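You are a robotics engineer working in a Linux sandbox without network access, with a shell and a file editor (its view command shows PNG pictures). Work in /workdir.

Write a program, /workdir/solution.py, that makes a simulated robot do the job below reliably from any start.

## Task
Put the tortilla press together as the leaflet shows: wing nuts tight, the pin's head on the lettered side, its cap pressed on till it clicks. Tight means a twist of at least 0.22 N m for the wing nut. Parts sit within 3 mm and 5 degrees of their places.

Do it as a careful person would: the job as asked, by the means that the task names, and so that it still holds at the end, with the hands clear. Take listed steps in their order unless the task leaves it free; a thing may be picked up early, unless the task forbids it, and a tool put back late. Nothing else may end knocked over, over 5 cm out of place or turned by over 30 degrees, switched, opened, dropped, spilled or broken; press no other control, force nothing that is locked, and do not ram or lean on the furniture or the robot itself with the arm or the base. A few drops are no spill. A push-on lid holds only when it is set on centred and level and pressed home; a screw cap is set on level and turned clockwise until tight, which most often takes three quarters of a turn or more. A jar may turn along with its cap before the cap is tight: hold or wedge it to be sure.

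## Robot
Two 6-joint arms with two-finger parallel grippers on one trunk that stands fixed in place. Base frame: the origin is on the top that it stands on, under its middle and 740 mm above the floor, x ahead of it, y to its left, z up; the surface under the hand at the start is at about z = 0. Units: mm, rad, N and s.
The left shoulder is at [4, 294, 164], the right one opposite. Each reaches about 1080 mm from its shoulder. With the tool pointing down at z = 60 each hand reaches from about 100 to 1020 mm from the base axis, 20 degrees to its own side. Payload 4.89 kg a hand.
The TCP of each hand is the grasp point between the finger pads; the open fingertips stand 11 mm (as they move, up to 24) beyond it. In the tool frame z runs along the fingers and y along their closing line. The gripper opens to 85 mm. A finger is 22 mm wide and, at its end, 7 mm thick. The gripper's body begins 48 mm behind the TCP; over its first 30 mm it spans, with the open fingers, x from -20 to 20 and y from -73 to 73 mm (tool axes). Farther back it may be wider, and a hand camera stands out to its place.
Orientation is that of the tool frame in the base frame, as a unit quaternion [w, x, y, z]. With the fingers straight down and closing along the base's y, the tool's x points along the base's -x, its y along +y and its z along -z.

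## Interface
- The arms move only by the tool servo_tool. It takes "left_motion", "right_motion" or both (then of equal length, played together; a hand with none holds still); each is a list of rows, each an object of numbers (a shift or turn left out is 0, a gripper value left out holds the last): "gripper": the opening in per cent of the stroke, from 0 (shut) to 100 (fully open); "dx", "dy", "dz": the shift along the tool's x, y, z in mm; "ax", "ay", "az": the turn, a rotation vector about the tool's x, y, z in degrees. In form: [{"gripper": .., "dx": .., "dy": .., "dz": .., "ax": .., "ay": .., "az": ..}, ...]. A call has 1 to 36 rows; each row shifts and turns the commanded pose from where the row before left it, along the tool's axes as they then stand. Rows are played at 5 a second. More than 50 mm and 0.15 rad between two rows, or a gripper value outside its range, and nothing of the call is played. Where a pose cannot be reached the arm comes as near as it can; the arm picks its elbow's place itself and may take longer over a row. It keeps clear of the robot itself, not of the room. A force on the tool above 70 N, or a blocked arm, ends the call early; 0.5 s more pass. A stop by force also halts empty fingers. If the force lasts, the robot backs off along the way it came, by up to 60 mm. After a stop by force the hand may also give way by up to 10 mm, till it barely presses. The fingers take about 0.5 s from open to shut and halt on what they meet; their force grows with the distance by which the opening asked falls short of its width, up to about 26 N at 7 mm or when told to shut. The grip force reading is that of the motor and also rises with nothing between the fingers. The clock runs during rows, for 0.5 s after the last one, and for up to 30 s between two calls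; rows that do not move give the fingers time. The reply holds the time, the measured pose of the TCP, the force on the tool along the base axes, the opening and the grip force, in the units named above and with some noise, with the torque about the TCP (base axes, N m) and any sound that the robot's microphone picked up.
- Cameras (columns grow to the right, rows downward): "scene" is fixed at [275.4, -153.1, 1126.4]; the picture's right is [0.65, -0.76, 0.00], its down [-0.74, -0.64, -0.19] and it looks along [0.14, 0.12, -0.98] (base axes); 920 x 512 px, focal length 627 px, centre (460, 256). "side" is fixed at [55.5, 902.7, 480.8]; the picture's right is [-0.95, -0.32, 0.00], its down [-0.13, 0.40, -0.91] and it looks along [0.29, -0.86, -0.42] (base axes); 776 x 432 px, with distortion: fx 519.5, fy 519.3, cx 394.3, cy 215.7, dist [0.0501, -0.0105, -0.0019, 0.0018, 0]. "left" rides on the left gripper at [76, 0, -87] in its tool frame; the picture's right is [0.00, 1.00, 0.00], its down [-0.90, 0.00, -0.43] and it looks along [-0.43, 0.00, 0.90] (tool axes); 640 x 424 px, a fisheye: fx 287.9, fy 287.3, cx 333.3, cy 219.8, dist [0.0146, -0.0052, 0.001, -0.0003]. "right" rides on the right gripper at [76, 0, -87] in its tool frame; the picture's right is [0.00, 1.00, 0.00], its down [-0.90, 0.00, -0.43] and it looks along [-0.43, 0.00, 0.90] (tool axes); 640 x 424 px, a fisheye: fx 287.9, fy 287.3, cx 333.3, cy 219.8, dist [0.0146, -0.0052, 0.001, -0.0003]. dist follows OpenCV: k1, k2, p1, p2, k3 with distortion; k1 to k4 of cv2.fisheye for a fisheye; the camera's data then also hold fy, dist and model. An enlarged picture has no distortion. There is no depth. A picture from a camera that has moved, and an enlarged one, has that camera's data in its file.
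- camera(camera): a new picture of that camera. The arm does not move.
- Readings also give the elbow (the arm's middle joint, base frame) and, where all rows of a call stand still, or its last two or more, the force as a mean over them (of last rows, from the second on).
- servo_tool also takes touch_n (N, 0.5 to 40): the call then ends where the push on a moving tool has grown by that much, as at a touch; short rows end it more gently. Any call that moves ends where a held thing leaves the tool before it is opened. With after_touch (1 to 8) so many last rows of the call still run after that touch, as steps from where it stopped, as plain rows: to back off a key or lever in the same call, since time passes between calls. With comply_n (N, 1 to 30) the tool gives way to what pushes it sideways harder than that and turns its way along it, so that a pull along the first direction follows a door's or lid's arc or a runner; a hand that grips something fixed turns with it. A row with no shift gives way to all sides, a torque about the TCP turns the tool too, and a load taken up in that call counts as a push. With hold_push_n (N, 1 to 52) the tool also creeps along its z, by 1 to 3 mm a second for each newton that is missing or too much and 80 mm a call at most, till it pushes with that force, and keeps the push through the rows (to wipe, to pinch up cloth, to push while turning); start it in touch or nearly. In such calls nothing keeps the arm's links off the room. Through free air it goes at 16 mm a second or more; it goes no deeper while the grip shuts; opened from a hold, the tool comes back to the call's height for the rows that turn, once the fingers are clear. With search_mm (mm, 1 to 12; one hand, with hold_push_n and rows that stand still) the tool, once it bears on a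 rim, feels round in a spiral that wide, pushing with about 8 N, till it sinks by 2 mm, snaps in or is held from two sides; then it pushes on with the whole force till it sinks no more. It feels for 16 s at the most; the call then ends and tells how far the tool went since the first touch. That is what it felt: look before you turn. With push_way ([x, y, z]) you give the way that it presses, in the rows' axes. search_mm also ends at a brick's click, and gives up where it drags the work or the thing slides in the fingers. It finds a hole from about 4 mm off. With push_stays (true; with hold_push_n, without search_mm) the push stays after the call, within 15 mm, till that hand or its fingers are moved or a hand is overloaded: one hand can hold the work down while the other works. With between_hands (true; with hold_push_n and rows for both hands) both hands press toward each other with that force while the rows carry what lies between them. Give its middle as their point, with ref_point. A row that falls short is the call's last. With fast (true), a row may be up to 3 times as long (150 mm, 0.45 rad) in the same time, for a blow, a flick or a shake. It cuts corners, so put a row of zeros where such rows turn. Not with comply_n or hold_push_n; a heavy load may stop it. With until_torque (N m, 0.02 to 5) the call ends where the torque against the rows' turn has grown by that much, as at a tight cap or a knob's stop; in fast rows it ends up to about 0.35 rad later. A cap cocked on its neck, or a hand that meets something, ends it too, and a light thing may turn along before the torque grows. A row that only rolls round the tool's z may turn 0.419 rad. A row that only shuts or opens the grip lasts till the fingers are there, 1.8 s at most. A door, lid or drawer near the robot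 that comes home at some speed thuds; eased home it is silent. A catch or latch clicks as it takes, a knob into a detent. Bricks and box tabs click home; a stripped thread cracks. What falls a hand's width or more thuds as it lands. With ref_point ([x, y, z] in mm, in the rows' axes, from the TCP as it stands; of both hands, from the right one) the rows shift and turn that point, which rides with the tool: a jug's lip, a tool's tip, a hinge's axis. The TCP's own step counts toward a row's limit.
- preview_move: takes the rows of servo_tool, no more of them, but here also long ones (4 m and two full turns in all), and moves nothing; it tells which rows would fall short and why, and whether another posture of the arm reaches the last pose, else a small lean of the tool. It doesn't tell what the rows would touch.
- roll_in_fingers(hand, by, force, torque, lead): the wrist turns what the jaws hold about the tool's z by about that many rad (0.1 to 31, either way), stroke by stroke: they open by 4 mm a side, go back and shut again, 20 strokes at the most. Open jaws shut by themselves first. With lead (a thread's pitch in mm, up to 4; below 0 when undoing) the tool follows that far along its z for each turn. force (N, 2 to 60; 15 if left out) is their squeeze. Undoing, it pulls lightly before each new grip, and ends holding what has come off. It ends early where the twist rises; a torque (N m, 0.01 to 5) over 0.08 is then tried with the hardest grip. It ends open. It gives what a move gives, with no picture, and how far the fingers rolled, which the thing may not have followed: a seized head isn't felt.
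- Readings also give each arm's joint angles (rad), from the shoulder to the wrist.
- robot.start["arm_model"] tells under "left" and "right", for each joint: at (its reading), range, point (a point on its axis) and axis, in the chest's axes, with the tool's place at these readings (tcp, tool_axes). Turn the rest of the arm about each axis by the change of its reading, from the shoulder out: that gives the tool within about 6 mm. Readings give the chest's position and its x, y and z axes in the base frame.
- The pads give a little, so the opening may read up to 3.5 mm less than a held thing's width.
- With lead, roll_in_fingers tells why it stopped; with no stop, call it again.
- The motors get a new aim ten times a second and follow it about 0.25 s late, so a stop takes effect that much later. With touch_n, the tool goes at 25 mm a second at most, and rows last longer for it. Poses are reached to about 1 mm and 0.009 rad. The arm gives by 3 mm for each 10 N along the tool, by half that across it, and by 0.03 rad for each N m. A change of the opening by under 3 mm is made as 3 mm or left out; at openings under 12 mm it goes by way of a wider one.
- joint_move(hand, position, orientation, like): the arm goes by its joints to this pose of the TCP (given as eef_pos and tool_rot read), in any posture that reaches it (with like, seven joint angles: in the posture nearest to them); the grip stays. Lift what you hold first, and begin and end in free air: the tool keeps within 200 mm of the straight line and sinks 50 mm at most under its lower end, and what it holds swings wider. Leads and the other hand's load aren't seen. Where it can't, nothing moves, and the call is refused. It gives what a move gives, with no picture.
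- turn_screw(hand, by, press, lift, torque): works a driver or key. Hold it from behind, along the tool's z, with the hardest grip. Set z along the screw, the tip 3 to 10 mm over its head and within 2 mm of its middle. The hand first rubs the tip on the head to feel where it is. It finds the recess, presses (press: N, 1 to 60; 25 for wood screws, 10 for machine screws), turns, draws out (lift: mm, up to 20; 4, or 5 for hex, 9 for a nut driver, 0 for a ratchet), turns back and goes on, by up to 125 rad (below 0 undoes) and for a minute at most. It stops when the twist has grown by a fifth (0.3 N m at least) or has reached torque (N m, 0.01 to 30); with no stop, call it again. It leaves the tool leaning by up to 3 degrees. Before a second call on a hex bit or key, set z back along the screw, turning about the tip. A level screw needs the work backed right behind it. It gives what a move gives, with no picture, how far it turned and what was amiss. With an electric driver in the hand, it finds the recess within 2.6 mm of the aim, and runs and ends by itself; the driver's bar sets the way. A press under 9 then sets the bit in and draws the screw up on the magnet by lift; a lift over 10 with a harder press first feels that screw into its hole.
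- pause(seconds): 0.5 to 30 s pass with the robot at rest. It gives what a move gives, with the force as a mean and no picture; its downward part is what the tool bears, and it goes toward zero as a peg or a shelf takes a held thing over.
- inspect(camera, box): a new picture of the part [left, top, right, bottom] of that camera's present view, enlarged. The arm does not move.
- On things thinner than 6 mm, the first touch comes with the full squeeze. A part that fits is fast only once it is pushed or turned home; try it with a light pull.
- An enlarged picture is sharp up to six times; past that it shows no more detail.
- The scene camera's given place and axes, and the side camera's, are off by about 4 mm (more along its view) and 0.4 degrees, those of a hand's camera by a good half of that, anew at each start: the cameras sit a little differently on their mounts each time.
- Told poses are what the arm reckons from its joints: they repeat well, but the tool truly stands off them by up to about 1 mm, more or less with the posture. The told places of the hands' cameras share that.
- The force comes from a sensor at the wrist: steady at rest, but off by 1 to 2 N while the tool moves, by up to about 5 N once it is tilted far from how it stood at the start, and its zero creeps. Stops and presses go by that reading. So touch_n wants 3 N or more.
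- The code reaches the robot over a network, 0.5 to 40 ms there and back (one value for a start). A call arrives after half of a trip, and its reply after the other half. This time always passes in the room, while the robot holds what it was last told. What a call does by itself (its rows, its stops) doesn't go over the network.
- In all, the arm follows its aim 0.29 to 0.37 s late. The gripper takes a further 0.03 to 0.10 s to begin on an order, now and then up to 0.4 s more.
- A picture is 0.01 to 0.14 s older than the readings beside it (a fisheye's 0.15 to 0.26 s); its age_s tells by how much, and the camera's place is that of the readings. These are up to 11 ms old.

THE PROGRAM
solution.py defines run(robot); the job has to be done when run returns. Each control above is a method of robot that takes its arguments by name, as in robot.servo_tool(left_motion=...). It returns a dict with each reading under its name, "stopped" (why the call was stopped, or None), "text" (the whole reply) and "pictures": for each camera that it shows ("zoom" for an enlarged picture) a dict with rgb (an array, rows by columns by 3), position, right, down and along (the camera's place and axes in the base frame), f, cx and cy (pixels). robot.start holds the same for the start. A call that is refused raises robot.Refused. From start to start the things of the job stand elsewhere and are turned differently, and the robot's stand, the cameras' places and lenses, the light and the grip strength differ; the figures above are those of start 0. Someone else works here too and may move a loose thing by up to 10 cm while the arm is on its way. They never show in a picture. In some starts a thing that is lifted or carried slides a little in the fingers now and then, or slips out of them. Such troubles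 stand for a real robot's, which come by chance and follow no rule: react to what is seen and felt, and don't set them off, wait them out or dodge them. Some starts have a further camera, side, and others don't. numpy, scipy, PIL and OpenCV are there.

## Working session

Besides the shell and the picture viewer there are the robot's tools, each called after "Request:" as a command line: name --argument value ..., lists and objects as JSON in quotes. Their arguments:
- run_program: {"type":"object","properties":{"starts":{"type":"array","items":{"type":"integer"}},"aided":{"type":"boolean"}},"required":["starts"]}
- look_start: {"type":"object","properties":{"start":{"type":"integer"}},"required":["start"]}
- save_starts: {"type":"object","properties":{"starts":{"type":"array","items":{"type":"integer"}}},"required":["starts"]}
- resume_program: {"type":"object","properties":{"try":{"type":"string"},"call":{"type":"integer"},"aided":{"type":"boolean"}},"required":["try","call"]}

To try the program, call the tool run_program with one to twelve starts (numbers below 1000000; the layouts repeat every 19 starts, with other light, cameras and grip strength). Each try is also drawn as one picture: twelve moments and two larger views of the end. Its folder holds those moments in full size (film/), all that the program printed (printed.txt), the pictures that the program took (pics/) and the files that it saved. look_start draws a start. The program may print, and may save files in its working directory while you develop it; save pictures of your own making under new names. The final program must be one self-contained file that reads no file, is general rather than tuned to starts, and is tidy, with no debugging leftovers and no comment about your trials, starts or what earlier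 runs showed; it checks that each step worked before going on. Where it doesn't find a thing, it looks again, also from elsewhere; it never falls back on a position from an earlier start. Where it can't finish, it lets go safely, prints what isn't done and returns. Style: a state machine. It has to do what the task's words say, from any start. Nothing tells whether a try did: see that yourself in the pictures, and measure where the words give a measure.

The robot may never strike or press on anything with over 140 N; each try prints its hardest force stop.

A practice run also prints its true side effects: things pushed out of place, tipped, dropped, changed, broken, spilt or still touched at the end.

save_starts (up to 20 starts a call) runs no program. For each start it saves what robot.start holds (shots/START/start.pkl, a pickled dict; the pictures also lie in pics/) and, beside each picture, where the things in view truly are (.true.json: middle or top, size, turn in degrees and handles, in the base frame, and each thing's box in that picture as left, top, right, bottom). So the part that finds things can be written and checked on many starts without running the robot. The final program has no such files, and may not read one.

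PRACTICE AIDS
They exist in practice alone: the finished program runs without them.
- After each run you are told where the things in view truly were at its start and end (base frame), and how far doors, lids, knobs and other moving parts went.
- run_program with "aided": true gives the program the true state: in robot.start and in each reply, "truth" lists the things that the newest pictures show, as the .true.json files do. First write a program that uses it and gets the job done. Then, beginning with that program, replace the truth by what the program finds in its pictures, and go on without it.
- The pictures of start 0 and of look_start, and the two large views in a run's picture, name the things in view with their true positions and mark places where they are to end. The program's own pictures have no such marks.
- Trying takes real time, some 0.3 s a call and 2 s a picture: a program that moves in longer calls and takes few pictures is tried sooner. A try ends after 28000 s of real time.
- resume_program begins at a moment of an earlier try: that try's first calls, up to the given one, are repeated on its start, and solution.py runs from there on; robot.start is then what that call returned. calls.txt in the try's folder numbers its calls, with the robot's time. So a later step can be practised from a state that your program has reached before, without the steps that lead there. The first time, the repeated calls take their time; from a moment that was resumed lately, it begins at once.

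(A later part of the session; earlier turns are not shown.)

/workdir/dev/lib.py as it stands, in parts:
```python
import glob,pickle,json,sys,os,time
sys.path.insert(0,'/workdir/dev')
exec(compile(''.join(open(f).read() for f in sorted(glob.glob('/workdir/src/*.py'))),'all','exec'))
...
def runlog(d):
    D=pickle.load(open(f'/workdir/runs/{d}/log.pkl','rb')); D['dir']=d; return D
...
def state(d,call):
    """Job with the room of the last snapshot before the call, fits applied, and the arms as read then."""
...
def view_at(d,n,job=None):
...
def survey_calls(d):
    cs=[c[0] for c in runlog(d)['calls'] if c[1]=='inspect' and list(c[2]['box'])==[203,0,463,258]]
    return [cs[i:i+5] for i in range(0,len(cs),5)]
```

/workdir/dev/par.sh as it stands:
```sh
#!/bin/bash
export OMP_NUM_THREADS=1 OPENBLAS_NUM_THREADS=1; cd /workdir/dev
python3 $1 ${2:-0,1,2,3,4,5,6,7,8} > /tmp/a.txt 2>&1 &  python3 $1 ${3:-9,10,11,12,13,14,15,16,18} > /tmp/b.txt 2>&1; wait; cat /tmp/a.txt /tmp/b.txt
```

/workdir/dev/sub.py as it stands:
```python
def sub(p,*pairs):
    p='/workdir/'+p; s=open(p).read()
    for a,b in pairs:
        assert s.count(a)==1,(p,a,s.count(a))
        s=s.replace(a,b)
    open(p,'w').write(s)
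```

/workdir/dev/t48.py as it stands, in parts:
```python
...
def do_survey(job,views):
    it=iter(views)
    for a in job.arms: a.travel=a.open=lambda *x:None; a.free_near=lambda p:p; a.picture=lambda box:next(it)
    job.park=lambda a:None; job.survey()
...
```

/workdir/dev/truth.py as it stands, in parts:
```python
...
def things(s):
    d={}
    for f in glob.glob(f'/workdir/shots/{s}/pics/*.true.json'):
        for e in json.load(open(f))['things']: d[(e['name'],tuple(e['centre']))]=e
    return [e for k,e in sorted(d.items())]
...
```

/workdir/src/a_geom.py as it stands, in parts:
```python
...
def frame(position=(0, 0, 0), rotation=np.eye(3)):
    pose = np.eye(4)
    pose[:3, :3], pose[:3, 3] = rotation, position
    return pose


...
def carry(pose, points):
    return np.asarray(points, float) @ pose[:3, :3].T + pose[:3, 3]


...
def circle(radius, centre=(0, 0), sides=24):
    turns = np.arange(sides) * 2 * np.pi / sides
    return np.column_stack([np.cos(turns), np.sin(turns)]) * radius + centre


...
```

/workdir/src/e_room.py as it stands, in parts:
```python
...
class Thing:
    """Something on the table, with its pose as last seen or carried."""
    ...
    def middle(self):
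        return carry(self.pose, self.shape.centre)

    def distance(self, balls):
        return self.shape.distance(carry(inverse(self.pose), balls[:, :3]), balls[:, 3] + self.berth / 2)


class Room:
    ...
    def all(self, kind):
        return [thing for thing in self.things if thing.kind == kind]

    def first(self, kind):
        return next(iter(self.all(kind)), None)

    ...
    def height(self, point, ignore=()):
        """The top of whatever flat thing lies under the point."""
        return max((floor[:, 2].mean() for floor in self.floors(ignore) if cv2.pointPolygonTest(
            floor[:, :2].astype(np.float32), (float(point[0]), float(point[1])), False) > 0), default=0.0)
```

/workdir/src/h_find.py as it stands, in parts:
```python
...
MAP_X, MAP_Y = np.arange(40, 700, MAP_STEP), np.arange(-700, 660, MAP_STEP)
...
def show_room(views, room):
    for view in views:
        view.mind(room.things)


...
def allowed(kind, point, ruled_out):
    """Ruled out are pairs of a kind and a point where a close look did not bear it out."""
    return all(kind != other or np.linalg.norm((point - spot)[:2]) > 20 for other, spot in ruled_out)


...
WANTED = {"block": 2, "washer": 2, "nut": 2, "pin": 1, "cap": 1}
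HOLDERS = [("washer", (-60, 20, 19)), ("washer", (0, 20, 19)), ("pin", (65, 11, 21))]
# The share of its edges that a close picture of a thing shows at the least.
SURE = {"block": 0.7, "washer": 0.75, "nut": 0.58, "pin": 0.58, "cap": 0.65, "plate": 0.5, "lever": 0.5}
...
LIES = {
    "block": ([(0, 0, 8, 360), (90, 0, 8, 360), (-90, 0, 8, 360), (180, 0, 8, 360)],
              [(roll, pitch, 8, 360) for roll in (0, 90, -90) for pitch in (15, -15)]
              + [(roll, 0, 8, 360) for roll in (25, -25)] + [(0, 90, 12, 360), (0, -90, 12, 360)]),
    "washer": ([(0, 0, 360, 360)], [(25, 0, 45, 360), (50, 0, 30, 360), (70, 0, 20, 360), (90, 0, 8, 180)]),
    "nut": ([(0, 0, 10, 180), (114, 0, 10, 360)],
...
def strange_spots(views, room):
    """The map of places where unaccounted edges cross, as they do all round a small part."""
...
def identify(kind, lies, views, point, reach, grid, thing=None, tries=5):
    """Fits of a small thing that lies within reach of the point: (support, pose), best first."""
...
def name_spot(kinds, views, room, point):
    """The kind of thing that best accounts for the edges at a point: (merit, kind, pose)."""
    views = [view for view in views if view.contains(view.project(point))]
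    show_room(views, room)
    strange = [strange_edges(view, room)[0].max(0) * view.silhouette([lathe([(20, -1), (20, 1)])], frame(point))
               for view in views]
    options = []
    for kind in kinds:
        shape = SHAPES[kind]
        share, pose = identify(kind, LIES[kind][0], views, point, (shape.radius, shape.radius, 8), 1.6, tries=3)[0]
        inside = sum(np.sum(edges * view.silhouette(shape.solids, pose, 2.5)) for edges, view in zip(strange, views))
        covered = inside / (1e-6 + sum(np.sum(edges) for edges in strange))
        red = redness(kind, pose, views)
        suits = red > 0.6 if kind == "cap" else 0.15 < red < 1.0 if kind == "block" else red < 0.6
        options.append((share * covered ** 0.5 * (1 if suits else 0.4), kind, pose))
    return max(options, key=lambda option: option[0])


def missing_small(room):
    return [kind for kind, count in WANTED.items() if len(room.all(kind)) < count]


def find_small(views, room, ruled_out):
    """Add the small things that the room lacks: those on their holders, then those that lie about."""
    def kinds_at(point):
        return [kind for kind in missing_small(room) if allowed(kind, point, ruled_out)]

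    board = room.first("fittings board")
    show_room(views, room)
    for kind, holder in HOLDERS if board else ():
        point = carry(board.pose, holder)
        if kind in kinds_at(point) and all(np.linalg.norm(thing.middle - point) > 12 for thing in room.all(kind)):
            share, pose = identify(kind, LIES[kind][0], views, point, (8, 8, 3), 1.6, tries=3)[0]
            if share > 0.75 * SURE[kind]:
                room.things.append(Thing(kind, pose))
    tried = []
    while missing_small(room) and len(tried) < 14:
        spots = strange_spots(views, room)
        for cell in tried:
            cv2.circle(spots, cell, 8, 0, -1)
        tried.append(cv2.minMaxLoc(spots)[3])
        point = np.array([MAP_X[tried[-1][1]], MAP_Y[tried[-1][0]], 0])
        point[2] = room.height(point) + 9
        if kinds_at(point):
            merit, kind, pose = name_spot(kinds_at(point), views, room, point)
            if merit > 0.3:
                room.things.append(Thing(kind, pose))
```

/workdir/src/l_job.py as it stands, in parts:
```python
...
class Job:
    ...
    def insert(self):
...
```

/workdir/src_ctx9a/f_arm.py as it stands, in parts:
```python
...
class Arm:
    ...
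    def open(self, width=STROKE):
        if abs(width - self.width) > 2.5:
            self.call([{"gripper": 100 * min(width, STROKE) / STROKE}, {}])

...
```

```bash
cd /workdir; cat src/g_eyes.py; cat src/k_skills.py
```

```text
# ---------------------------------------------------------------- looking

def calibrate(arm):
    """Find how the camera truly sits on the hand, from the finger pads at two openings. Gives their support."""
    sights = []
    for width, spots, size in ((21.25, (0,), 66), (STROKE, (-45, 45), 58)):
        arm.open(width)
        arm.call([{}])
        pads, links = Shape(finger_pads(width, rounded=True), spacing=0.7), Shape(finger_links(width), spacing=9.0)
        for spot in spots:
            view = arm.zoom(carry(arm.pose, (4, spot, fingertip(width) - 22)), size)
            view.pose, view.blockers = CAMERA_MOUNT, [(None, links, frame())]
            sights.append((pads, view))
    fits = [refine(sights, shift(*CAMERA_MOUNT[:3, :3] @ offset), CAMERA_MOUNT, (3, 3, 5, 0.3, 0.3, 0.3),
                   (3, 2, 1, 0.6, 0.4, 0.3), prior=frame())
            for offset in product((0, -3.5, 3.5), (0, -3.5, 3.5), (0, -3, 3, -7, 7))]
    shares = [np.mean([support(shape, fit, [view], slack=0.15) for shape, view in sights]) for fit in fits]
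    arm.mount = inverse(fits[np.argmax(shares)]) @ CAMERA_MOUNT
    return max(shares)


def sighting(point, distance, slant, yaw, pitch=0.0):
    """The tool pose whose camera sees the point so far off and so many degrees from the tool's z."""
    spot = CAMERA_MOUNT[:3, 3] + distance * np.array([-np.sin(np.radians(slant)), 0, np.cos(np.radians(slant))])
    return upright(point, yaw, pitch) @ shift(*-spot)


def viewpoint(arm, point, distance, way, apart, near, thing):
    """The best free pose to see the point from, with a clear sight where there is one; or None.

    The camera should stand so many degrees apart from the way, and the joints near to those given.
    """
    options, spots = [], point + np.column_stack([circle(5, sides=4), np.full(4, 4)])
    for far, slant, yaw, pitch in product((1, 1.35), (0, 27), range(-180, 180, 30), (0, 22, -22)):
        pose = sighting(point, far * distance, slant, yaw, pitch)
        joints = arm.linkage.solve(pose)
        if joints is not None:
            astray = abs(angle(arm.eye(pose)[:3, 3] - point, way) - apart)
            options.append((astray / 3 + effort(near, joints) + 6 * far, pose))
    poses = [pose for _, pose in sorted(options, key=lambda option: option[0])]
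    clear = (pose for pose in poses if not arm.room.hides(spots, arm.eye(pose)[:3, 3], thing))
    return next((pose for pose in chain(clear, poses) if arm.reaches(pose) is not None), None)


def look(arm, point, size, way=Z, apart=0.0, near=None, thing=None):
    """A close picture of what lies within the size (mm) round the point."""
    near = arm.joints if near is None else near
    pose = viewpoint(arm, point, max(160, 1.1 * size), way, apart, near, thing)
    if pose is None:
        raise Trouble(f"the {arm.name} hand has no sight of a thing")
    arm.travel(pose)
    return arm.zoom(point, size)


def look_twice(arm, point, size, near=None, thing=None):
    """Close pictures from above and aslant."""
    first = look(arm, point, size, near=near, thing=thing)
    return [first, look(arm, point, size, first.pose[:3, 3] - point, 30, near, thing)]


# ---------------------------------------------------------------- looking closely

# Where to look at a part, as points in its frame and the size round them.
DETAILS = {"plate": [((0, 52, 9), 70), ((0, -52, 9), 70), ((BAR_X, 0, 30), 170)],
           "lever": [((10, 0, 0), 80), ((70, 0, 0), 110)], "pin": [((0, 0, 15), 60), ((0, 0, 70), 70)]}


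def details(thing):
    whole = [(thing.shape.centre, 2 * thing.shape.radius + 24)]
    return [(carry(thing.pose, point), size) for point, size in DETAILS.get(thing.kind, whole)]


def best_fit(thing, starts, views, reach, spread):
    """The best fit of the thing near any of the start poses: (support, pose)."""
    fits = []
    for start in starts:
        for pose in (start, slide(thing.shape, [start], views, reach, thing)[0]):
            pose = fit_small(thing.kind, pose, views, (3, 2, 1.2, 0.7), thing, spread)
            fits.append((support(thing.shape, pose, views, thing, 0.6), pose))
    return max(fits, key=lambda fit: fit[0])


def best_lie(thing, views):
    """The best fit of a small thing in any of the ways that it may lie: (support, pose)."""
    fits = [identify(thing.kind, lies, views, thing.middle, (13, 13, 8), 0.9, thing)[0] for lies in LIES[thing.kind]]
    return max(fits, key=lambda fit: fit[0])


def best_tumble(thing, views):
    """The best fit of a small thing, however it is turned: (support, pose)."""
    rough = identify(thing.kind, TUMBLES[thing.kind], views, thing.middle, (14, 14, 18), 2.0, thing, 12)
    return best_fit(thing, [pose for _, pose in rough[:3]], views, (2, 2, 2), (3, 3, 3, 10, 10, 10))


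def grounded(room, thing, pose):
    """The pose of a small thing, brought to rest on what it is seen close above or in."""
    flat = thing.kind == "washer" and abs(pose[2, 2]) > 0.99
    pose = frame(pose[:3, 3]) if flat else pose
    lowest = min(carry(pose, thing.shape.corners), key=lambda corner: corner[2])
    floors = [room.height(pose[:3, 3]), RIDGE_TOP] if flat else [room.height(lowest)]
    rise = min((floor - lowest[2] for floor in floors), key=abs)
    return moved(pose, rise * Z) if abs(rise) < 2.5 else pose


def examine(arm, thing):
    """Look closely at how a loose thing lies. Gives the share of its edges that the pictures bear out."""
    if thing.kind == "plate":
        views = look_twice(arm, thing.middle, 270, thing=thing)
        share, pose = best_fit(thing, [thing.pose], views, (10, 10, 10), (4, 4, 4, 2, 2, 3))
    elif thing.kind == "lever":
        aslant = Z + 0.7 * thing.pose[:3, 1] * np.sign(thing.pose[0, 1])
        views = [look(arm, carry(thing.pose, (x, 0, 12)), 110, way, thing=thing)
                 for x, way in ((20, Z), (20, aslant), (218, aslant), (218, Z))]
        middle = shift(*thing.shape.centre)
        for rolls in ((0, 8, -8), range(0, 180, 15)):
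            starts = [thing.pose @ middle @ spin @ turn(X, roll) @ inverse(middle)
                      for spin in spins(Z, 180) for roll in rolls]
            share, pose = best_fit(thing, starts, views, (8, 8, 10), (4, 4, 4, 6, 6, 3))
            if share > 0.9:
                break
    else:
        size = 2 * thing.shape.radius + 40
        views = look_twice(arm, thing.middle, size, thing=thing)
        share, pose = best_lie(thing, views)
        if share < SURE[thing.kind] + 0.1:
            across = unit(np.cross(Z, views[1].pose[:3, 3] - views[0].pose[:3, 3]))
            views.append(look(arm, thing.middle, size, Z + 0.6 * across, thing=thing))
            share, pose = best_lie(thing, views)
        if share < SURE[thing.kind] + 0.1:
            tumbled = best_tumble(thing, views)
            share, pose = tumbled if tumbled[0] > max(share, SURE[thing.kind]) + 0.08 else (share, pose)
        if thing.kind == "block":
            alike = [pose @ flip @ roll for flip in spins(Z, 180) for roll in spins(X, 90)]
            share, pose = best_fit(thing, alike, views, (0, 0, 0), (3, 3, 3, 10, 10, 10))
        pose = grounded(arm.room, thing, pose)
    if share > SURE[thing.kind]:
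        thing.pose, thing.examined = pose, True
        for board in arm.room.things:
            if board.kind in BOARDS and thing.shape.radius < 30:
                board.pose = refine([(board.shape, view) for view in views], board.pose, frame(thing.middle),
                                    (0.3, 0.3, 0.1, 0.01, 0.01, 0.05), (3, 2, 1.2), board)
    return share


def confirm(arm, thing):
    """From just above, see that the thing still lies where it was, and sharpen its pose."""
    views = [arm.zoom(point, size + 10) for point, size in details(thing)]
    share, pose = best_fit(thing, [thing.pose], views, (4, 4, 0), (3, 3, 0.1, 0.2, 0.2, 3))
    if share < SURE[thing.kind] - 0.1:
        raise Mishap(f"the {thing.kind} is no longer where it was seen")
    thing.pose = pose


def measure_hold(arm, grip):
    """See how the load sits between the fingers, where it may have slid or swung."""
    load = arm.load
    views = [arm.zoom(point, size) for point, size in details(load)]
    sights, pinch = [(load.shape, view) for view in views], shift(*carry(inverse(grip.tool), grip.point))
    pivot, round_sided = arm.pose @ pinch, load.kind in ("washer", "nut", "cap")

    def fit(start, spread):
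        pose = refine(sights, start, pivot, spread, (3, 2, 1.2, 0.7, 0.5), load, load.pose)
        return support(load.shape, pose, views, load, 0.5), pose

    share, pose = fit(load.pose, (2, 0.2, 0.25, 0.5, 1, 1))
    if share < SURE[load.kind] + 0.1:
        starts = [pivot @ turn(Y, swing) @ shift(aside, 0, out) @ turn(X, roll) @ inverse(pivot) @ load.pose
                  for swing in (0, 4, -4, 10, -10, 20, -20, 35, -35) for aside in (0, 4, -4) for out in (0, 4)
                  for roll in ((0, 10, -10) if round_sided else (0,))]
        starts.sort(key=lambda start: -support(load.shape, start, views, load, 1.5))
        spread = (3, 0.3, 3, 8, 12, 8) if round_sided else (4, 0.3, 4, 1, 12, 2)
        looser = max((fit(start, spread) for start in starts[:10]), key=lambda entry: entry[0])
        share, pose = looser if looser[0] > share + 0.06 else (share, pose)
    if share < SURE[load.kind] - 0.2 or abs(arm.width - arm.held_width) > 3:
        raise Mishap(f"the {load.kind} does not sit in the fingers as it should")
    arm.hold, load.pose = inverse(arm.pose) @ pose, pose


def locate_base(base, place, views):
    """The base's pose, most closely at the landmark of this place; None where that does not show."""
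    pivot = base.pose @ shift(*place.sights.mean(0))
    rough = slide(base.shape, [base.pose], views, (9, 9, 2), base)[0]
    rough = refine([(base.shape, view) for view in views], rough, pivot, (3, 3, 1, 0.01, 0.01, 0.5), (3, 2, 1.2), base)
    spread = (1, 1, 1, 0.01, 0.01, 0.5 if len(place.sights) > 1 else 0.01)
    fits = []
    for start in (base.pose, rough):
        pose = slide(place.landmark, [start], views, (2.4, 2.4, 2.4), base, 0.3)[0]
        pose = refine([(place.landmark, view) for view in views], pose, pivot, spread, (0.8, 0.5, 0.4), base)
        fits.append((support(place.landmark, pose, views, base, 0.35), pose))
    share, pose = max(fits, key=lambda fit: fit[0])
    return pose if share > 0.45 else None


def misplacement(place, base, pose):
    """By how many mm and degrees a part at this pose is off its place."""
    target, centre = base.pose @ place.pose, SHAPES[place.kind].centre
    distance = max(np.linalg.norm(carry(target, point) - carry(pose, point)) for point in (centre, (0, 0, 0)))
    if len(place.twins) > 2:
        return distance, min(angle(pose[:3, 2], (target @ twin)[:3, 2]) for twin in place.twins)
    return distance, min(gap(pose, target @ twin)[1] for twin in place.twins)


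# ---------------------------------------------------------------- taking and letting go

def shortfall(arm, goal, way):
    return float((goal[:3, 3] - arm.pose[:3, 3]) @ way)


def lower(arm, goal, way, force=5.0, beyond=0.0):
    """Go along the way to the goal, or till a touch. Gives the mm by which the hand stayed short."""
    touched = arm.feel(way * (shortfall(arm, goal, way) + beyond), force)
    short = shortfall(arm, goal, way)
    if touched:
        arm.glide(moved(arm.pose, -0.5 * way))
    return short


def feel_round(arm, goal, way):
    """With the load on a rim, feel for the hole and push it in. Gives the mm by which the hand stayed short."""
    arm.call([{}, {}], hold_push_n=9, search_mm=3, push_way=(way @ arm.pose[:3, :3]).tolist())
    astray = np.linalg.norm(np.cross(goal[:3, 3] - arm.pose[:3, 3], way))
    return shortfall(arm, goal, way) if astray < 4.5 and abs(arm.width - arm.held_width) < 1.5 else np.inf


def take(arm, thing, grip, stance):
    """Grip the thing and lift it."""
    spin = inverse(thing.pose) @ stance.part
    way = approach_way(stance.tool)
    arm.open(max(stance.opening, 44))
    arm.travel(moved(stance.tool, -LIFT * way))
    confirm(arm, thing)
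    stance.part = thing.pose @ spin
    tool = stance.part @ grip.tool
    # A flat washer or a wing tip on the table is nipped with the corners of the pads, which rest on the table too.
    grazing = thing.kind in ("washer", "nut") and arm.room.hand_distance(tool, grip.width, [thing]) < 1
    arm.open(min(stance.opening, grip.width + 6) if grazing else stance.opening)
    arm.settle(moved(tool, -22 * way), carry(inverse(grip.tool), grip.point), way, 0.4 if grazing else 0.6)
    if grazing:
        arm.feel(way * (shortfall(arm, tool, way) + 3.5), 3.5)
    else:
        lower(arm, tool, way)
    if shortfall(arm, tool, way) > 3:
        raise Trouble(f"the fingers met something on their way to the {thing.kind}")
    arm.shut((grip.width + 0.5, grip.width - 3.2) if thing.kind == "washer" else ())
    if not max(grip.width - 4.5, 0.8) < arm.width < grip.width + 3:
        raise Trouble(f"the fingers did not close on the {thing.kind}")
    astray = twist(untwist(inverse(arm.pose) @ tool) * (1, 0, 1, 0, 1, 0))
    arm.load, arm.hold, arm.held_width = thing, astray @ inverse(grip.tool), arm.width
    arm.follow(between(arm.pose, moved(arm.pose, -10 * way), 3) + [moved(arm.pose, -back * way) for back in (20, 32, LIFT)])
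    measure_hold(arm, grip)


def release(arm, opening=0.0):
    """Open the fingers and draw the hand away."""
    way = approach_way(arm.pose)
    arm.load = None
    arm.open(max(opening, arm.width + 6))
    arm.follow([moved(arm.pose, -back * way) for back in (4, 10, 20, 32, LIFT)])


def set_down(arm, stance):
    """Put the load down where the stance has it, however it now sits in the fingers."""
    thing = arm.load
    tool = moved(stance.tool, carry(stance.part, thing.shape.centre) - carry(stance.tool @ arm.hold, thing.shape.centre))
    if max(gap(arm.pose, moved(tool, 25 * Z)) / np.array([30, 5])) < 1:
        arm.glide(moved(tool, 25 * Z))
    else:
        arm.travel(moved(tool, 25 * Z))
    lower(arm, tool, -Z, 3.5, 2.0)
    release(arm, stance.opening)
    thing.examined = False


def drag(thing, arm, first, last):
    """Press lightly on the thing with shut fingertips and draw it along."""
    offset = last[:3, 3] - first[:3, 3]
    arm.shut()
    arm.travel(moved(first, 15 * Z))
    if abs(lower(arm, first, -Z, 3.5, 3.0)) > 5:
        raise Trouble(f"the fingers met something on their way to the {thing.kind}")
    pressing = moved(arm.pose, -2 * Z)
    arm.follow([pressing] * 2 + between(pressing, moved(pressing, offset), 5) + [moved(pressing, offset)] * 2)
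    arm.glide(moved(arm.pose, LIFT * Z))
    thing.pose, thing.examined = moved(thing.pose, offset), False


# ---------------------------------------------------------------- fastening

NUT_TORQUE = 0.33
HUB_GRIP_HEIGHT = 29.5
PITCH = 1.0
CAP_FORCE = 32.0
GIVE = 0.22


def start_thread(arm):
    """Give the nut on the stud's tip half a turn. Tells whether the thread then holds it against a light pull."""
    down = -arm.pose[2, :3]
    row = dict(zip(("ax", "ay", "az"), (down * STROKE_TURN / 24).tolist()))
    reply = arm.call([row] * 24 + [{}] * 2, hold_push_n=3, push_way=down.tolist(), until_torque=0.2,
                     ref_point=arm.hold[:3, 3].tolist())
    pushing = arm.force[2]
    arm.glide(moved(arm.pose, 3.4 * Z), 1.2)
    holds = pushing - arm.force[2] > 5
    arm.glide(moved(arm.pose, -2.2 * Z))
    return holds and not reply["stopped"]


def regrip_nut(arm, point, back):
    """Let go of the nut, roll back by so many degrees, and grip it across its hub with the TCP at the point.

    Gives the twist that the wrist reads with nothing in the fingers.
    """
    count = int(back // 23) + 1
    arm.call([{"gripper": 100 * STROKE_OPENING / STROKE}, {}] + [{"az": -back / count}] * count + [{}] * 2)
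    idle, square = arm.torque[2], upright(point, heading(-arm.pose[:3, 0]))
    distance, degrees = gap(arm.pose, square)
    rows = rows_through(arm.pose, between(arm.pose, square)) + [{}] * 2 if distance > 0.8 or degrees > 1 else []
    arm.call(rows + [{"gripper": 0}, {}])
    if arm.width < 0.8:
        raise Trouble("the wing nut has come off the stud")
    return idle


def screw_down(arm, seat):
    """Turn the started nut down stroke by stroke, at last in small steps. Tells whether it got tight on its seat."""
    nut, arm.load = arm.load, None
    back = (heading(nut.pose[:3, 0]) - heading(-arm.pose[:3, 0]) - 10) % 180 + 10
    height, left, snug = nut.pose[2, 3] - seat[2], 0.0, False
    for _ in range(60):
        if left < 3:
            idle = regrip_nut(arm, seat + (max(height, 0) + HUB_GRIP_HEIGHT) * Z, back)
            left, back = left + back, STROKE_TURN
        before, count = heading(arm.pose[:3, 0]), int(left // 15) + 1
        if snug:
            reply = arm.call([{"az": 4}, {}, {}])
        else:
            reply = arm.call([{"az": left / count}] * count + [{}], until_torque=0.1)
        turned = (before - heading(arm.pose[:3, 0]) + 30) % 360 - 30
        left, height = left - turned, height - PITCH * turned / 360
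        if snug and arm.torque[2] - idle > NUT_TORQUE:
            return abs(height) < 2.5
        snug = bool(reply["stopped"]) or arm.torque[2] - idle > 0.08
    return False


def press_together(arm, goal, way):
    """Push the held cap along the way while the other hand pushes back as hard. Tells whether it clicked."""
    hands, ways = (arm, arm.partner), (way, -way)

    def push_with(force):
        steps = [np.clip(GIVE * (force - push), -8, 2) for push in pushes]
        rows = [rows_through(hand.pose, [moved(hand.pose, step * along)]) + [{}] * 3
                for hand, step, along in zip(hands, steps, ways)]
        arm.call(*rows)

    for _ in range(40):
        pushes = [(hand.idle_force - hand.force) @ along for hand, along in zip(hands, ways)]
        if arm.clicked or min(pushes) > CAP_FORCE or shortfall(arm, goal, way) < -8:
            break
        push_with(max(min(pushes), 0) + 4.5)
    push_with(0)
    return arm.clicked
```

```bash
cd /workdir; cat dev/sub.py; cat > /tmp/e.py <<'E'
import sys; sys.path.insert(0,'/workdir/dev')
from sub import sub
sub('src/h_find.py',('''    tried = []
    while missing_small(room) and len(tried) < 14:
''','''    tried, doubtful = [], []
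    while missing_small(room) and len(tried) < 14:
'''),('''            if merit > 0.3:
                room.things.append(Thing(kind, pose))''','''            if merit > 0.3:
                doubtful.append((merit, Thing(kind, pose)))
            if merit > 0.56:
                room.things.append(doubtful.pop()[1])
    for _, thing in sorted(doubtful, key=lambda find: -find[0]):
        others = [other for other in room.things if other.kind in WANTED]
        if thing.kind in missing_small(room) and all(other.distance(np.array([[*thing.middle, 0]])) > 2 for other in others):
            room.things.append(thing)'''))
E
python3 /tmp/e.py; cat src/e_room.py
```

```text
def sub(p,*pairs):
    p='/workdir/'+p; s=open(p).read()
    for a,b in pairs:
        assert s.count(a)==1,(p,a,s.count(a))
        s=s.replace(a,b)
    open(p,'w').write(s)


# ---------------------------------------------------------------- the room

TABLE_WIDTH, TRUNK_FRONT = 1200.0, 135.0
MAST = np.array([[0, 0, 20, 0, 0, 60, 75], [0, 0, 60, -20, 0, 1000, 20]], float)


class Trouble(Exception):
    """A step did not go as it should."""


class Mishap(Trouble):
    """A thing has been moved or has slipped, through no fault of the plan."""


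class Thing:
    """Something on the table, with its pose as last seen or carried."""

    def __init__(self, kind, pose):
        self.kind, self.shape, self.pose, self.examined = kind, SHAPES[kind], pose, False
        self.berth = 12.0 if kind == "leaflet" else 0.0

    @property
    def middle(self):
        return carry(self.pose, self.shape.centre)

    def distance(self, balls):
        return self.shape.distance(carry(inverse(self.pose), balls[:, :3]), balls[:, 3] + self.berth / 2)


class Room:
    """The table with its things, and the walls ahead and to the right with their shelf and sill."""

    def __init__(self):
        self.things = []
        self.front, self.right = np.inf, -np.inf

    def all(self, kind):
        return [thing for thing in self.things if thing.kind == kind]

    def first(self, kind):
        return next(iter(self.all(kind)), None)

    def wall_distance(self, balls):
        x, y, z, radius = balls.T
        shelf = np.maximum(self.front - 235 - x, 770 - z)
        sill = np.max([y - self.right - 60, x - self.front + 600, 320 - z], 0)
        return float((np.min([self.front - 8 - x, y - self.right - 2, shelf, sill], 0) - radius).min())

    def thing_distance(self, balls, ignore=()):
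        return min([float((balls[:, 2] - balls[:, 3]).min())]
                   + [thing.distance(balls) for thing in self.things if thing not in ignore])

    def hand_distance(self, tool, width, ignore=()):
        """The least gap between the hand, finely modelled, and the table or a thing on it."""
        fingers, points = jaws(round(width))
        world = carry(tool, points)
        least = float(world[:, 2].min())
        for thing in self.things:
            if thing not in ignore and np.linalg.norm(thing.middle - tool[:3, 3]) < thing.shape.radius + 170:
                near = thing.shape.distance(carry(inverse(thing.pose), world), thing.berth)
                if near < 12:
                    near = min(near, fingers.distance(carry(inverse(tool) @ thing.pose, thing.shape.skin)))
                least = min(least, near)
        return least

    def hides(self, points, eye, skip=None):
        """Whether a tall thing stands between the eye and any of the points."""
        return any(thing.shape.hides(carry(inverse(thing.pose), points), carry(inverse(thing.pose), eye), 0).any()
                   for thing in self.things if thing is not skip and thing.kind in ("base", "plate", "lever", "leaflet"))

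    def floors(self, ignore=()):
        """The four corners of each level top that a part may lie on."""
        boxes = [(thing.pose, solid.corners.min(0), solid.corners.max(0)) for thing in self.things
                 if thing not in ignore for solid in thing.shape.solids[:FLATS.get(thing.kind, 0)]]
        return [carry(pose, [(x0, y0, top), (x1, y0, top), (x1, y1, top), (x0, y1, top)])
                for pose, (x0, y0, _), (x1, y1, top) in boxes]

    def height(self, point, ignore=()):
        """The top of whatever flat thing lies under the point."""
        return max((floor[:, 2].mean() for floor in self.floors(ignore) if cv2.pointPolygonTest(
            floor[:, :2].astype(np.float32), (float(point[0]), float(point[1])), False) > 0), default=0.0)
```

```bash
cd /workdir; cat > /tmp/e.py <<'E'
import sys; sys.path.insert(0,'/workdir/dev')
s=open('/workdir/src/h_find.py').read()
i=s.index('def find_small(')
s=s[:i]+'''def find_small(views, room, ruled_out):
    """Add the small things that the room lacks: those on their holders, then the plain finds, then the doubtful."""
    def kinds_at(point):
        return [kind for kind in missing_small(room) if allowed(kind, point, ruled_out)]

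    def add_find(point, least):
        merit, kind, pose = name_spot(kinds_at(point), views, room, point)
        if merit > least:
            room.things.append(Thing(kind, pose))
        return merit

    board = room.first("fittings board")
    show_room(views, room)
    for kind, holder in HOLDERS if board else ():
        point = carry(board.pose, holder)
        if kind in kinds_at(point) and all(np.linalg.norm(thing.middle - point) > 12 for thing in room.all(kind)):
            share, pose = identify(kind, LIES[kind][0], views, point, (8, 8, 3), 1.6, tries=3)[0]
            if share > 0.75 * SURE[kind]:
                room.things.append(Thing(kind, pose))
    tried = []
    while missing_small(room) and len(tried) < 14:
        spots = strange_spots(views, room)
        for _, cell, _ in tried:
            cv2.circle(spots, cell, 8, 0, -1)
        cell = cv2.minMaxLoc(spots)[3]
        point = np.array([MAP_X[cell[1]], MAP_Y[cell[0]], 0])
        point[2] = room.height(point) + 9
        tried.append((add_find(point, PLAIN_MERIT), cell, point))
    for merit, _, point in sorted(tried, key=lambda spot: -spot[0]):
        if LEAST_MERIT < merit <= PLAIN_MERIT:
            add_find(point, LEAST_MERIT)
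'''
s=s.replace('''    return max(options, key=lambda option: option[0])


def missing_small''','''    return max(options, key=lambda option: option[0], default=(0.0, None, None))


def missing_small''')
s=s.replace('''# The share of its edges that a close picture of a thing shows at the least.''','''LEAST_MERIT, PLAIN_MERIT = 0.3, 0.56
# The share of its edges that a close picture of a thing shows at the least.''')
open('/workdir/src/h_find.py','w').write(s)
E
python3 /tmp/e.py; time dev/par.sh t48.py 0 1
```

```text
035_start1008 230 nut [([446.0, -343.0, 20.0], 0)] miss [3.]  1s
035_start1009 352 nut [([471.0, -361.0, 8.0], 89)] miss [518.] <<< [[469.0, 156.0, 16.0]] 7s
035_start1012 358 nut [([125.0, 51.0, 10.0], 0)] miss [1.]  1s
035_start1014 283 nut [([235.0, -243.0, 10.0], 0), ([470.0, -225.0, 20.0], 0)] miss [1. 1.]  1s
035_start1014 464 nut [([195.0, 0.0, 10.0], 0)] miss [2.]  1s
035_start1017 251 washer [([398.0, -180.0, 19.0], 0)] miss [1.]  1s
035_start1023 177 block [([512.0, -307.0, 16.0], 60)] miss [3.]  1s
035_start1025 145 block [([359.0, -64.0, 49.0], 66), ([455.0, -60.0, 36.0], 0)] miss [97.  1.] <<< [[456.0, -60.0, 36.0]] 3s
038_start1026 158 washer [([444.0, -115.0, 1.0], 0)] miss [2.]  1s
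038_start1027 309 nut [([420.0, -222.0, 17.0], 90)] miss [1.]  1s
038_start1029 103 block [([385.0, -131.0, 54.0], 90)] miss [2.]  11s
038_start1031 132 block [([312.0, -129.0, 19.0], 89)] miss [330.] <<< [[392.0, 191.0, 43.0]] 16s
038_start1038 252 nut [([472.0, -282.0, 10.0], 0)] miss [2.]  7s
038_start1038 616 cap [([619.0, -310.0, 10.0], 90)] miss [4.]  7s
038_start1041 526 nut [([313.0, -150.0, 34.0], 0), ([402.0, -138.0, 60.0], 0)] miss [309. 281.] <<< [[427.0, 136.0, 3.0]] 8s
038_start1044 133 block [([275.0, -160.0, 22.0], 0)] miss [2.]  1s
038_start1044 280 washer [([278.0, -30.0, 1.0], 180)] miss [0.]  1s
035_start1008 476 pin [([394.0, -306.0, 21.0], 90)] miss [2.]  2s
035_start1009 391 nut [([471.0, -361.0, 8.0], 89)] miss [1.]  1s
035_start1012 572 cap [([462.0, -169.0, 19.0], 0)] miss [5.]  1s
035_start1014 437 nut [([336.0, 198.0, 60.0], 0), ([498.0, 175.0, 10.0], 0)] miss [174.   4.] <<< [[500.0, 177.0, 8.0]] 8s
035_start1016 563 cap [([254.0, -321.0, 19.0], 0)] miss [2.]  1s
035_start1022 492 pin [([149.0, 138.0, 8.0], 95)] miss [7.]  15s
035_start1023 212 block [([446.0, -181.0, 22.0], 90)] miss [1.]  1s
035_start1025 163 block [([359.0, -64.0, 49.0], 66)] miss [6.]  1s
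038_start1027 174 block [([317.0, -228.0, 22.0], 0)] miss [2.]  1s
038_start1028 525 cap [([496.0, 191.0, 10.0], 90)] miss [7.]  3s
038_start1029 242 block [([385.0, -131.0, 54.0], 90)] miss [1.]  5s
038_start1031 144 block [([312.0, -129.0, 19.0], 89)] miss [3.]  1s
038_start1038 373 nut [([390.0, -196.0, 20.0], 0)] miss [4.]  8s
038_start1039 668 nut [([387.0, -110.0, 6.0], 114)] miss [10.] <<< [[383.0, -116.0, 13.0]] 10s
038_start1042 634 pin [([213.0, 104.0, 8.0], 95)] miss [2.]  2s
038_start1044 240 washer [([278.0, -30.0, 1.0], 180)] miss [2.]  1s
real	1m13.379s
user	2m15.111s
sys	0m2.669s
```

```bash
cd /workdir; cat > dev/t51.py <<'E'
# first surveys replayed from scratch, against what the run itself later saw closely / the truth
import t48
from t48 import *
runs=sorted(os.path.basename(d) for d in glob.glob('/workdir/runs/'+os.environ.get('PAT','03[458]_start*')))
for d in runs[int(sys.argv[1])::2]:
    D=runlog(d); calls=survey_calls(d)[0]; job=state(d,calls[0]); views=[view_at(D,n) for n in calls]
    snap=[e['snap'] for e in D['log'] if e['what']=='snap' and e['snap']['n']>=calls[-1]][0]
    ref=[Thing(k,p) for k,p,e in snap['things']]
    job.room.things[:]=[]; job.surveys=0; t0=time.time(); do_survey(job,views)
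    bad=[]
    for t in ref:
        m=min([np.linalg.norm(t.middle-o.middle) for o in job.room.all(t.kind)],default=999)
        if m>6: bad.append((t.kind,t.middle.round().tolist(),round(m),[o.middle.round().tolist() for o in job.room.all(t.kind)]))
    print(d,len(ref),len(job.room.things),bad,f'{time.time()-t0:.0f}s',flush=True)
E
time dev/par.sh t51.py 0 1
```

```text
Traceback (most recent call last):
  File "/workdir/dev/t51.py", line 6, in <module>
    D=runlog(d); calls=survey_calls(d)[0]; job=state(d,calls[0]); views=[view_at(D,n) for n in calls]
                                               ~~~~~^^^^^^^^^^^^
  File "/workdir/dev/lib.py", line 62, in state
    D=runlog(d); snap=[e['snap'] for e in D['log'] if e['what']=='snap' and e['snap']['n']<=call][-1]
                      ~~~~~~~~~~~~~~~~~~~~~~~~~~~~~~~~~~~~~~~~~~~~~~~~~~~~~~~~~~~~~~~~~~~~~~~~~~~^^^^
IndexError: list index out of range
Traceback (most recent call last):
  File "/workdir/dev/t51.py", line 6, in <module>
    D=runlog(d); calls=survey_calls(d)[0]; job=state(d,calls[0]); views=[view_at(D,n) for n in calls]
                                               ~~~~~^^^^^^^^^^^^
  File "/workdir/dev/lib.py", line 62, in state
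    D=runlog(d); snap=[e['snap'] for e in D['log'] if e['what']=='snap' and e['snap']['n']<=call][-1]
                      ~~~~~~~~~~~~~~~~~~~~~~~~~~~~~~~~~~~~~~~~~~~~~~~~~~~~~~~~~~~~~~~~~~~~~~~~~~~^^^^
IndexError: list index out of range
real	0m0.561s
user	0m0.916s
sys	0m0.115s
```

```bash
cd /workdir; python3 - <<'E'
s=open('dev/t51.py').read()
s=s.replace("calls=survey_calls(d)[0]; job=state(d,calls[0]); views","calls=survey_calls(d)[0]; views").replace("    ref=[Thing","    job=state(d,snap['n']); ref=[Thing")
s=s.replace("job.room.things[:]=[];","job.room.things[:]=[Thing('unseen',frame())];")
open('dev/t51.py','w').write(s)
E
time dev/par.sh t51.py 0 1; cat dev/harness.py
```

```text
034_start40 14 14 [] 22s
034_start43 14 14 [] 25s
034_start45 14 14 [] 29s
034_start47 14 14 [] 15s
034_start50 14 14 [] 21s
035_start1008 14 14 [] 23s
035_start1010 14 14 [] 19s
035_start1014 14 14 [] 23s
035_start1017 14 14 [] 20s
035_start1023 14 14 [] 19s
038_start1026 14 14 [] 16s
038_start1028 14 14 [('cap', [532.0, -266.0, 9.0], 8, [[534.0, -265.0, 1.0]]), ('nut', [238.0, -361.0, 1.0], 11, [[237.0, -70.0, 11.0], [239.0, -358.0, 11.0]])] 22s
038_start1031 14 14 [] 24s
038_start1039 14 14 [] 20s
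038_start1042 14 14 [] 26s
034_start42 14 14 [] 23s
034_start44 14 14 [] 20s
034_start46 14 14 [] 15s
034_start49 14 14 [] 15s
034_start52 14 14 [] 16s
035_start1009 14 14 [] 15s
035_start1012 14 14 [] 26s
035_start1016 14 14 [] 18s
035_start1022 14 14 [] 18s
035_start1025 14 14 [] 14s
038_start1027 14 14 [('nut', [446.0, -343.0, 19.0], 15, [[531.0, -236.0, 8.0], [451.0, -347.0, 5.0]])] 23s
038_start1029 14 14 [] 21s
038_start1038 14 14 [] 21s
038_start1041 14 14 [] 19s
038_start1044 14 14 [] 16s


# ================================================================ DEV HARNESS
import resource, pickle, time, traceback, sys, base64, zlib
SNAP = None
class Tap:
    def __init__(s, robot):
        s.r, s.start, s.Refused, s.n, s.last, s.calls = robot, robot.start, robot.Refused, 0, robot.start, []
        if SNAP: s.start = {**robot.start, **SNAP['start']}; s.n = SNAP['n']
        s.truth = {}
        s.see(robot.start)
    def see(s, r):
        t = r.get('truth')
        if t: s.truth = t
    def __getattr__(s, name):
        f = getattr(s.r, name)
        def call(**kw):
            s.n += 1
            r = f(**kw); s.see(r)
            if 't' in r: s.last = r
            for p in r.get('pictures', {}).values(): p['call'] = s.n
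            s.calls.append((s.n, name, kw, {k: v for k, v in r.items() if k != 'pictures'}))
            heard = [l for l in r.get('text', '').split('\n') if 'click' in l or 'thud' in l or 'crack' in l or 'sound' in l or 'heard' in l]
            if r.get('stopped') or heard: print(f"   [{s.n}] {str(r.get('stopped'))[11:70]} {heard or ''}")
            return r
        return call
_view_init = View.__init__
def _vi(self, picture, *a, **k):
    _view_init(self, picture, *a, **k); self.call = picture.get('call'); self.width = CUR.get('width', 85)
View.__init__ = _vi
CUR = {}
_picture = Arm.picture
def _pic(self, box):
    CUR['width'] = round(self.width); return _picture(self, box)
Arm.picture = _pic
def shape_key(shape):
    return next((k for k, v in SHAPES.items() if v is shape), None)
def pack(view, skip=None):
    return dict(call=view.call, pose=view.pose, f=view.focal, c=view.centre + .5, tool=view.blockers[0][2], width=view.width,
                in_hand=[(shape_key(s), p) for o, s, p in view.blockers[1:] if o is not skip], capsules=view.capsules)
LOG = []
SUP = []
_support = support
def support(shape, pose, views, *a, **k):
    q = _support(shape, pose, views, *a, **k)
    if CUR.get('on'): SUP.append((q, pose, views))
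    return q
def six(p): return untwist(p) * [1, 1, 1, 57.3, 57.3, 57.3]
def traced(name, subject):
    f = globals()[name]
    def g(*a, **k):
        CUR['on'] = True; SUP.clear(); th = subject(*a); before = th.pose.copy(); err = None
        try: r = f(*a, **k); return r
        except Trouble as e: err = e; r = None; raise
        finally:
            pose = r if name == 'locate_base' and r is not None else r[1] if name == 'best_fit' and r else th.pose
            hit = [e for e in SUP if e[1] is pose] or sorted(SUP, key=lambda e: e[0])
            if hit:
                q, pose, views = hit[-1]
                ref = shift(*(a[1].sights.mean(0) if name == 'locate_base' else th.shape.centre))
                print(f"   {name} {th.kind} q={q:.2f} moved {six(inverse(before @ ref) @ pose @ ref).round(1)} pics {[v.call for v in views]}", err or '')
                LOG.append(dict(what='fit', name=name, kind=th.kind, q=q, pose=pose, before=before, views=[pack(v, th) for v in views], n=CUR['tap'].n))
            CUR['on'] = False; SUP.clear()
    globals()[name] = g
traced('examine', lambda arm, th: th); traced('confirm', lambda arm, th: th); traced('measure_hold', lambda arm, g: arm.load); traced('locate_base', lambda b, *a: b)
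_best_fit = best_fit
traced('best_fit', lambda th, *a: th); _traced_fit = best_fit
def best_fit(*a): return _best_fit(*a) if CUR.get('on') else _traced_fit(*a)
def save(tap):
    pickle.dump(dict(log=LOG, calls=tap.calls, start={k: v for k, v in tap.start.items() if k != 'pictures'}), open('log.pkl', 'wb'))
np.set_printoptions(precision=2, suppress=True, linewidth=200)
def true_pose(e):
    kind = {'press base': 'base', 'top plate': 'plate', 'press lever': 'lever', 'lever pin': 'pin', 'bearing block': 'block', 'pin cap': 'cap',
            'wing nut': 'nut', 'press leaflet': 'leaflet'}.get(e['name'], e['name'])
    R = turn(Z, e['yaw'] + (90 if kind == 'leaflet' else 0))
    if kind == 'pin': R = R @ turn(X, -90)
    elif e['tilt'] > 30: R = R @ turn(X, e['tilt'])
    return kind, moved(R @ shift(*-SHAPES[kind].centre), e['centre'])
def setup(robot):
    tap = Tap(robot); room = Room()
    arms = [Arm(tap, n, room) for n in ('left', 'right')]
    arms[0].partner, arms[1].partner = arms[::-1]
    return tap, room, arms
def snapshot(job, tap):
    st = {k: tap.start[k] for k in ('arm_model', 'chest position')}
    st['pictures'] = {h: dict({k: v for k, v in tap.start['pictures'][h].items() if k != 'rgb'}, rgb=np.zeros((424, 640, 0), np.uint8)) for h in ('left', 'right')}
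    T = job.room.things
    return dict(n=tap.n, start=st, things=[(t.kind, t.pose, t.examined) for t in T], walls=(job.room.front, job.room.right),
                places=[T.index(p.thing) if p.thing else None for p in job.places], mounts=[a.mount for a in job.arms])
def restore(job):
    for k, p, e in SNAP['things']: job.room.things.append(Thing(k, twist(untwist(p)))); job.room.things[-1].examined = e
    job.room.front, job.room.right = SNAP['walls']
    for p, i in zip(job.places, SNAP['places']): p.thing = None if i is None else job.room.things[i]
    for a, m in zip(job.arms, SNAP['mounts']): a.mount = m
STOP_AFTER = None
class Enough(BaseException): pass
def run(robot):
    out = sys.stdout; sys.stdout = open('trace.txt', 'w')
    try: run_job(robot)
    finally: sys.stdout.close(); sys.stdout = out
    print(*[l[:150] for l in open('trace.txt').read().split('\n') if l.startswith(('setback', 'not done', 'end', 'Trace'))], sep='\n')
def run_job(robot):
    tap = CUR['tap'] = Tap(robot); job = Job(tap)
    def wrap(name):
        f = getattr(job, name)
        def g():
            if name == 'choose':
                LOG.append(dict(what='snap', snap=snapshot(job, tap))); save(tap)
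                if STOP_AFTER is not None and len(job.placed) >= STOP_AFTER: raise Enough
            print(f"{name} call {tap.n} t={tap.last.get('t', 0):.0f} cpu={time.process_time():.0f} mem={resource.getrusage(0).ru_maxrss // 1024}", job.place.name if name == 'inspect' else '', flush=True)
            r = f()
            if name == 'make_plan':
                p = job.plan; print(f"   plan {p.arm.name} staging={job.staging} w{p.grip.width} g{p.grip.cost:.1f} take {p.take.cost:.1f}/{angle(p.take.tool[:3,2],-Z):.0f}deg/o{p.take.opening} put {p.put.cost:.1f}/{angle(p.put.tool[:3,2],-Z):.0f}deg")
            if name == 'survey': print('   ', '; '.join(f'{t.kind} {t.middle.round().astype(int).tolist()}' for t in job.room.things if t not in job.placed))
            return r
        setattr(job, name, g)
    for name, f in list(vars(Job).items()):
        if callable(f) and f.__code__.co_argcount == 1 and name not in ('run',) and not name.startswith('_') and name not in NOT_STATES: wrap(name)
    if SNAP: restore(job); job.get_ready = lambda: job.choose
    try: job.run()
    except Enough: pass
    except Exception: traceback.print_exc(file=sys.stdout)
    save(tap); print('end t', tap.last.get('t'), 'calls', tap.n)
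NOT_STATES = ('count_miss',)
def tell(name, say):
    f = globals()[name]
    def g(*a, **k):
        r = f(*a, **k); m = say(r, *a)
        if m: print(m)
        return r
    globals()[name] = g
tell('lower', lambda r, arm, *a: arm.load and len(a) == 4 and a[3] == 1.5 and f'short {r:.1f}')
tell('feel_round', lambda r, *a: f'short after search {r:.1f}')
tell('misplacement', lambda r, place, base, pose: f'verify {place.name} {r[0]:.1f} {r[1]:.1f} {untwist(inverse(base.pose @ place.pose) @ pose)[:3]}')
tell('start_thread', lambda r, arm: f'thread {r}')
tell('screw_down', lambda r, arm, seat: f'screwed {r} torque {arm.torque[2]:.2f}')
tell('press_together', lambda r, arm, goal, way: f'pressed {r} {shortfall(arm, goal, way):.1f}')
tell('grounded', lambda r, room, th, pose: f'   grounded {th.kind} {r[2, 3] - pose[2, 3]:.1f}')
real	5m26.644s
user	10m1.637s
sys	0m5.947s
```

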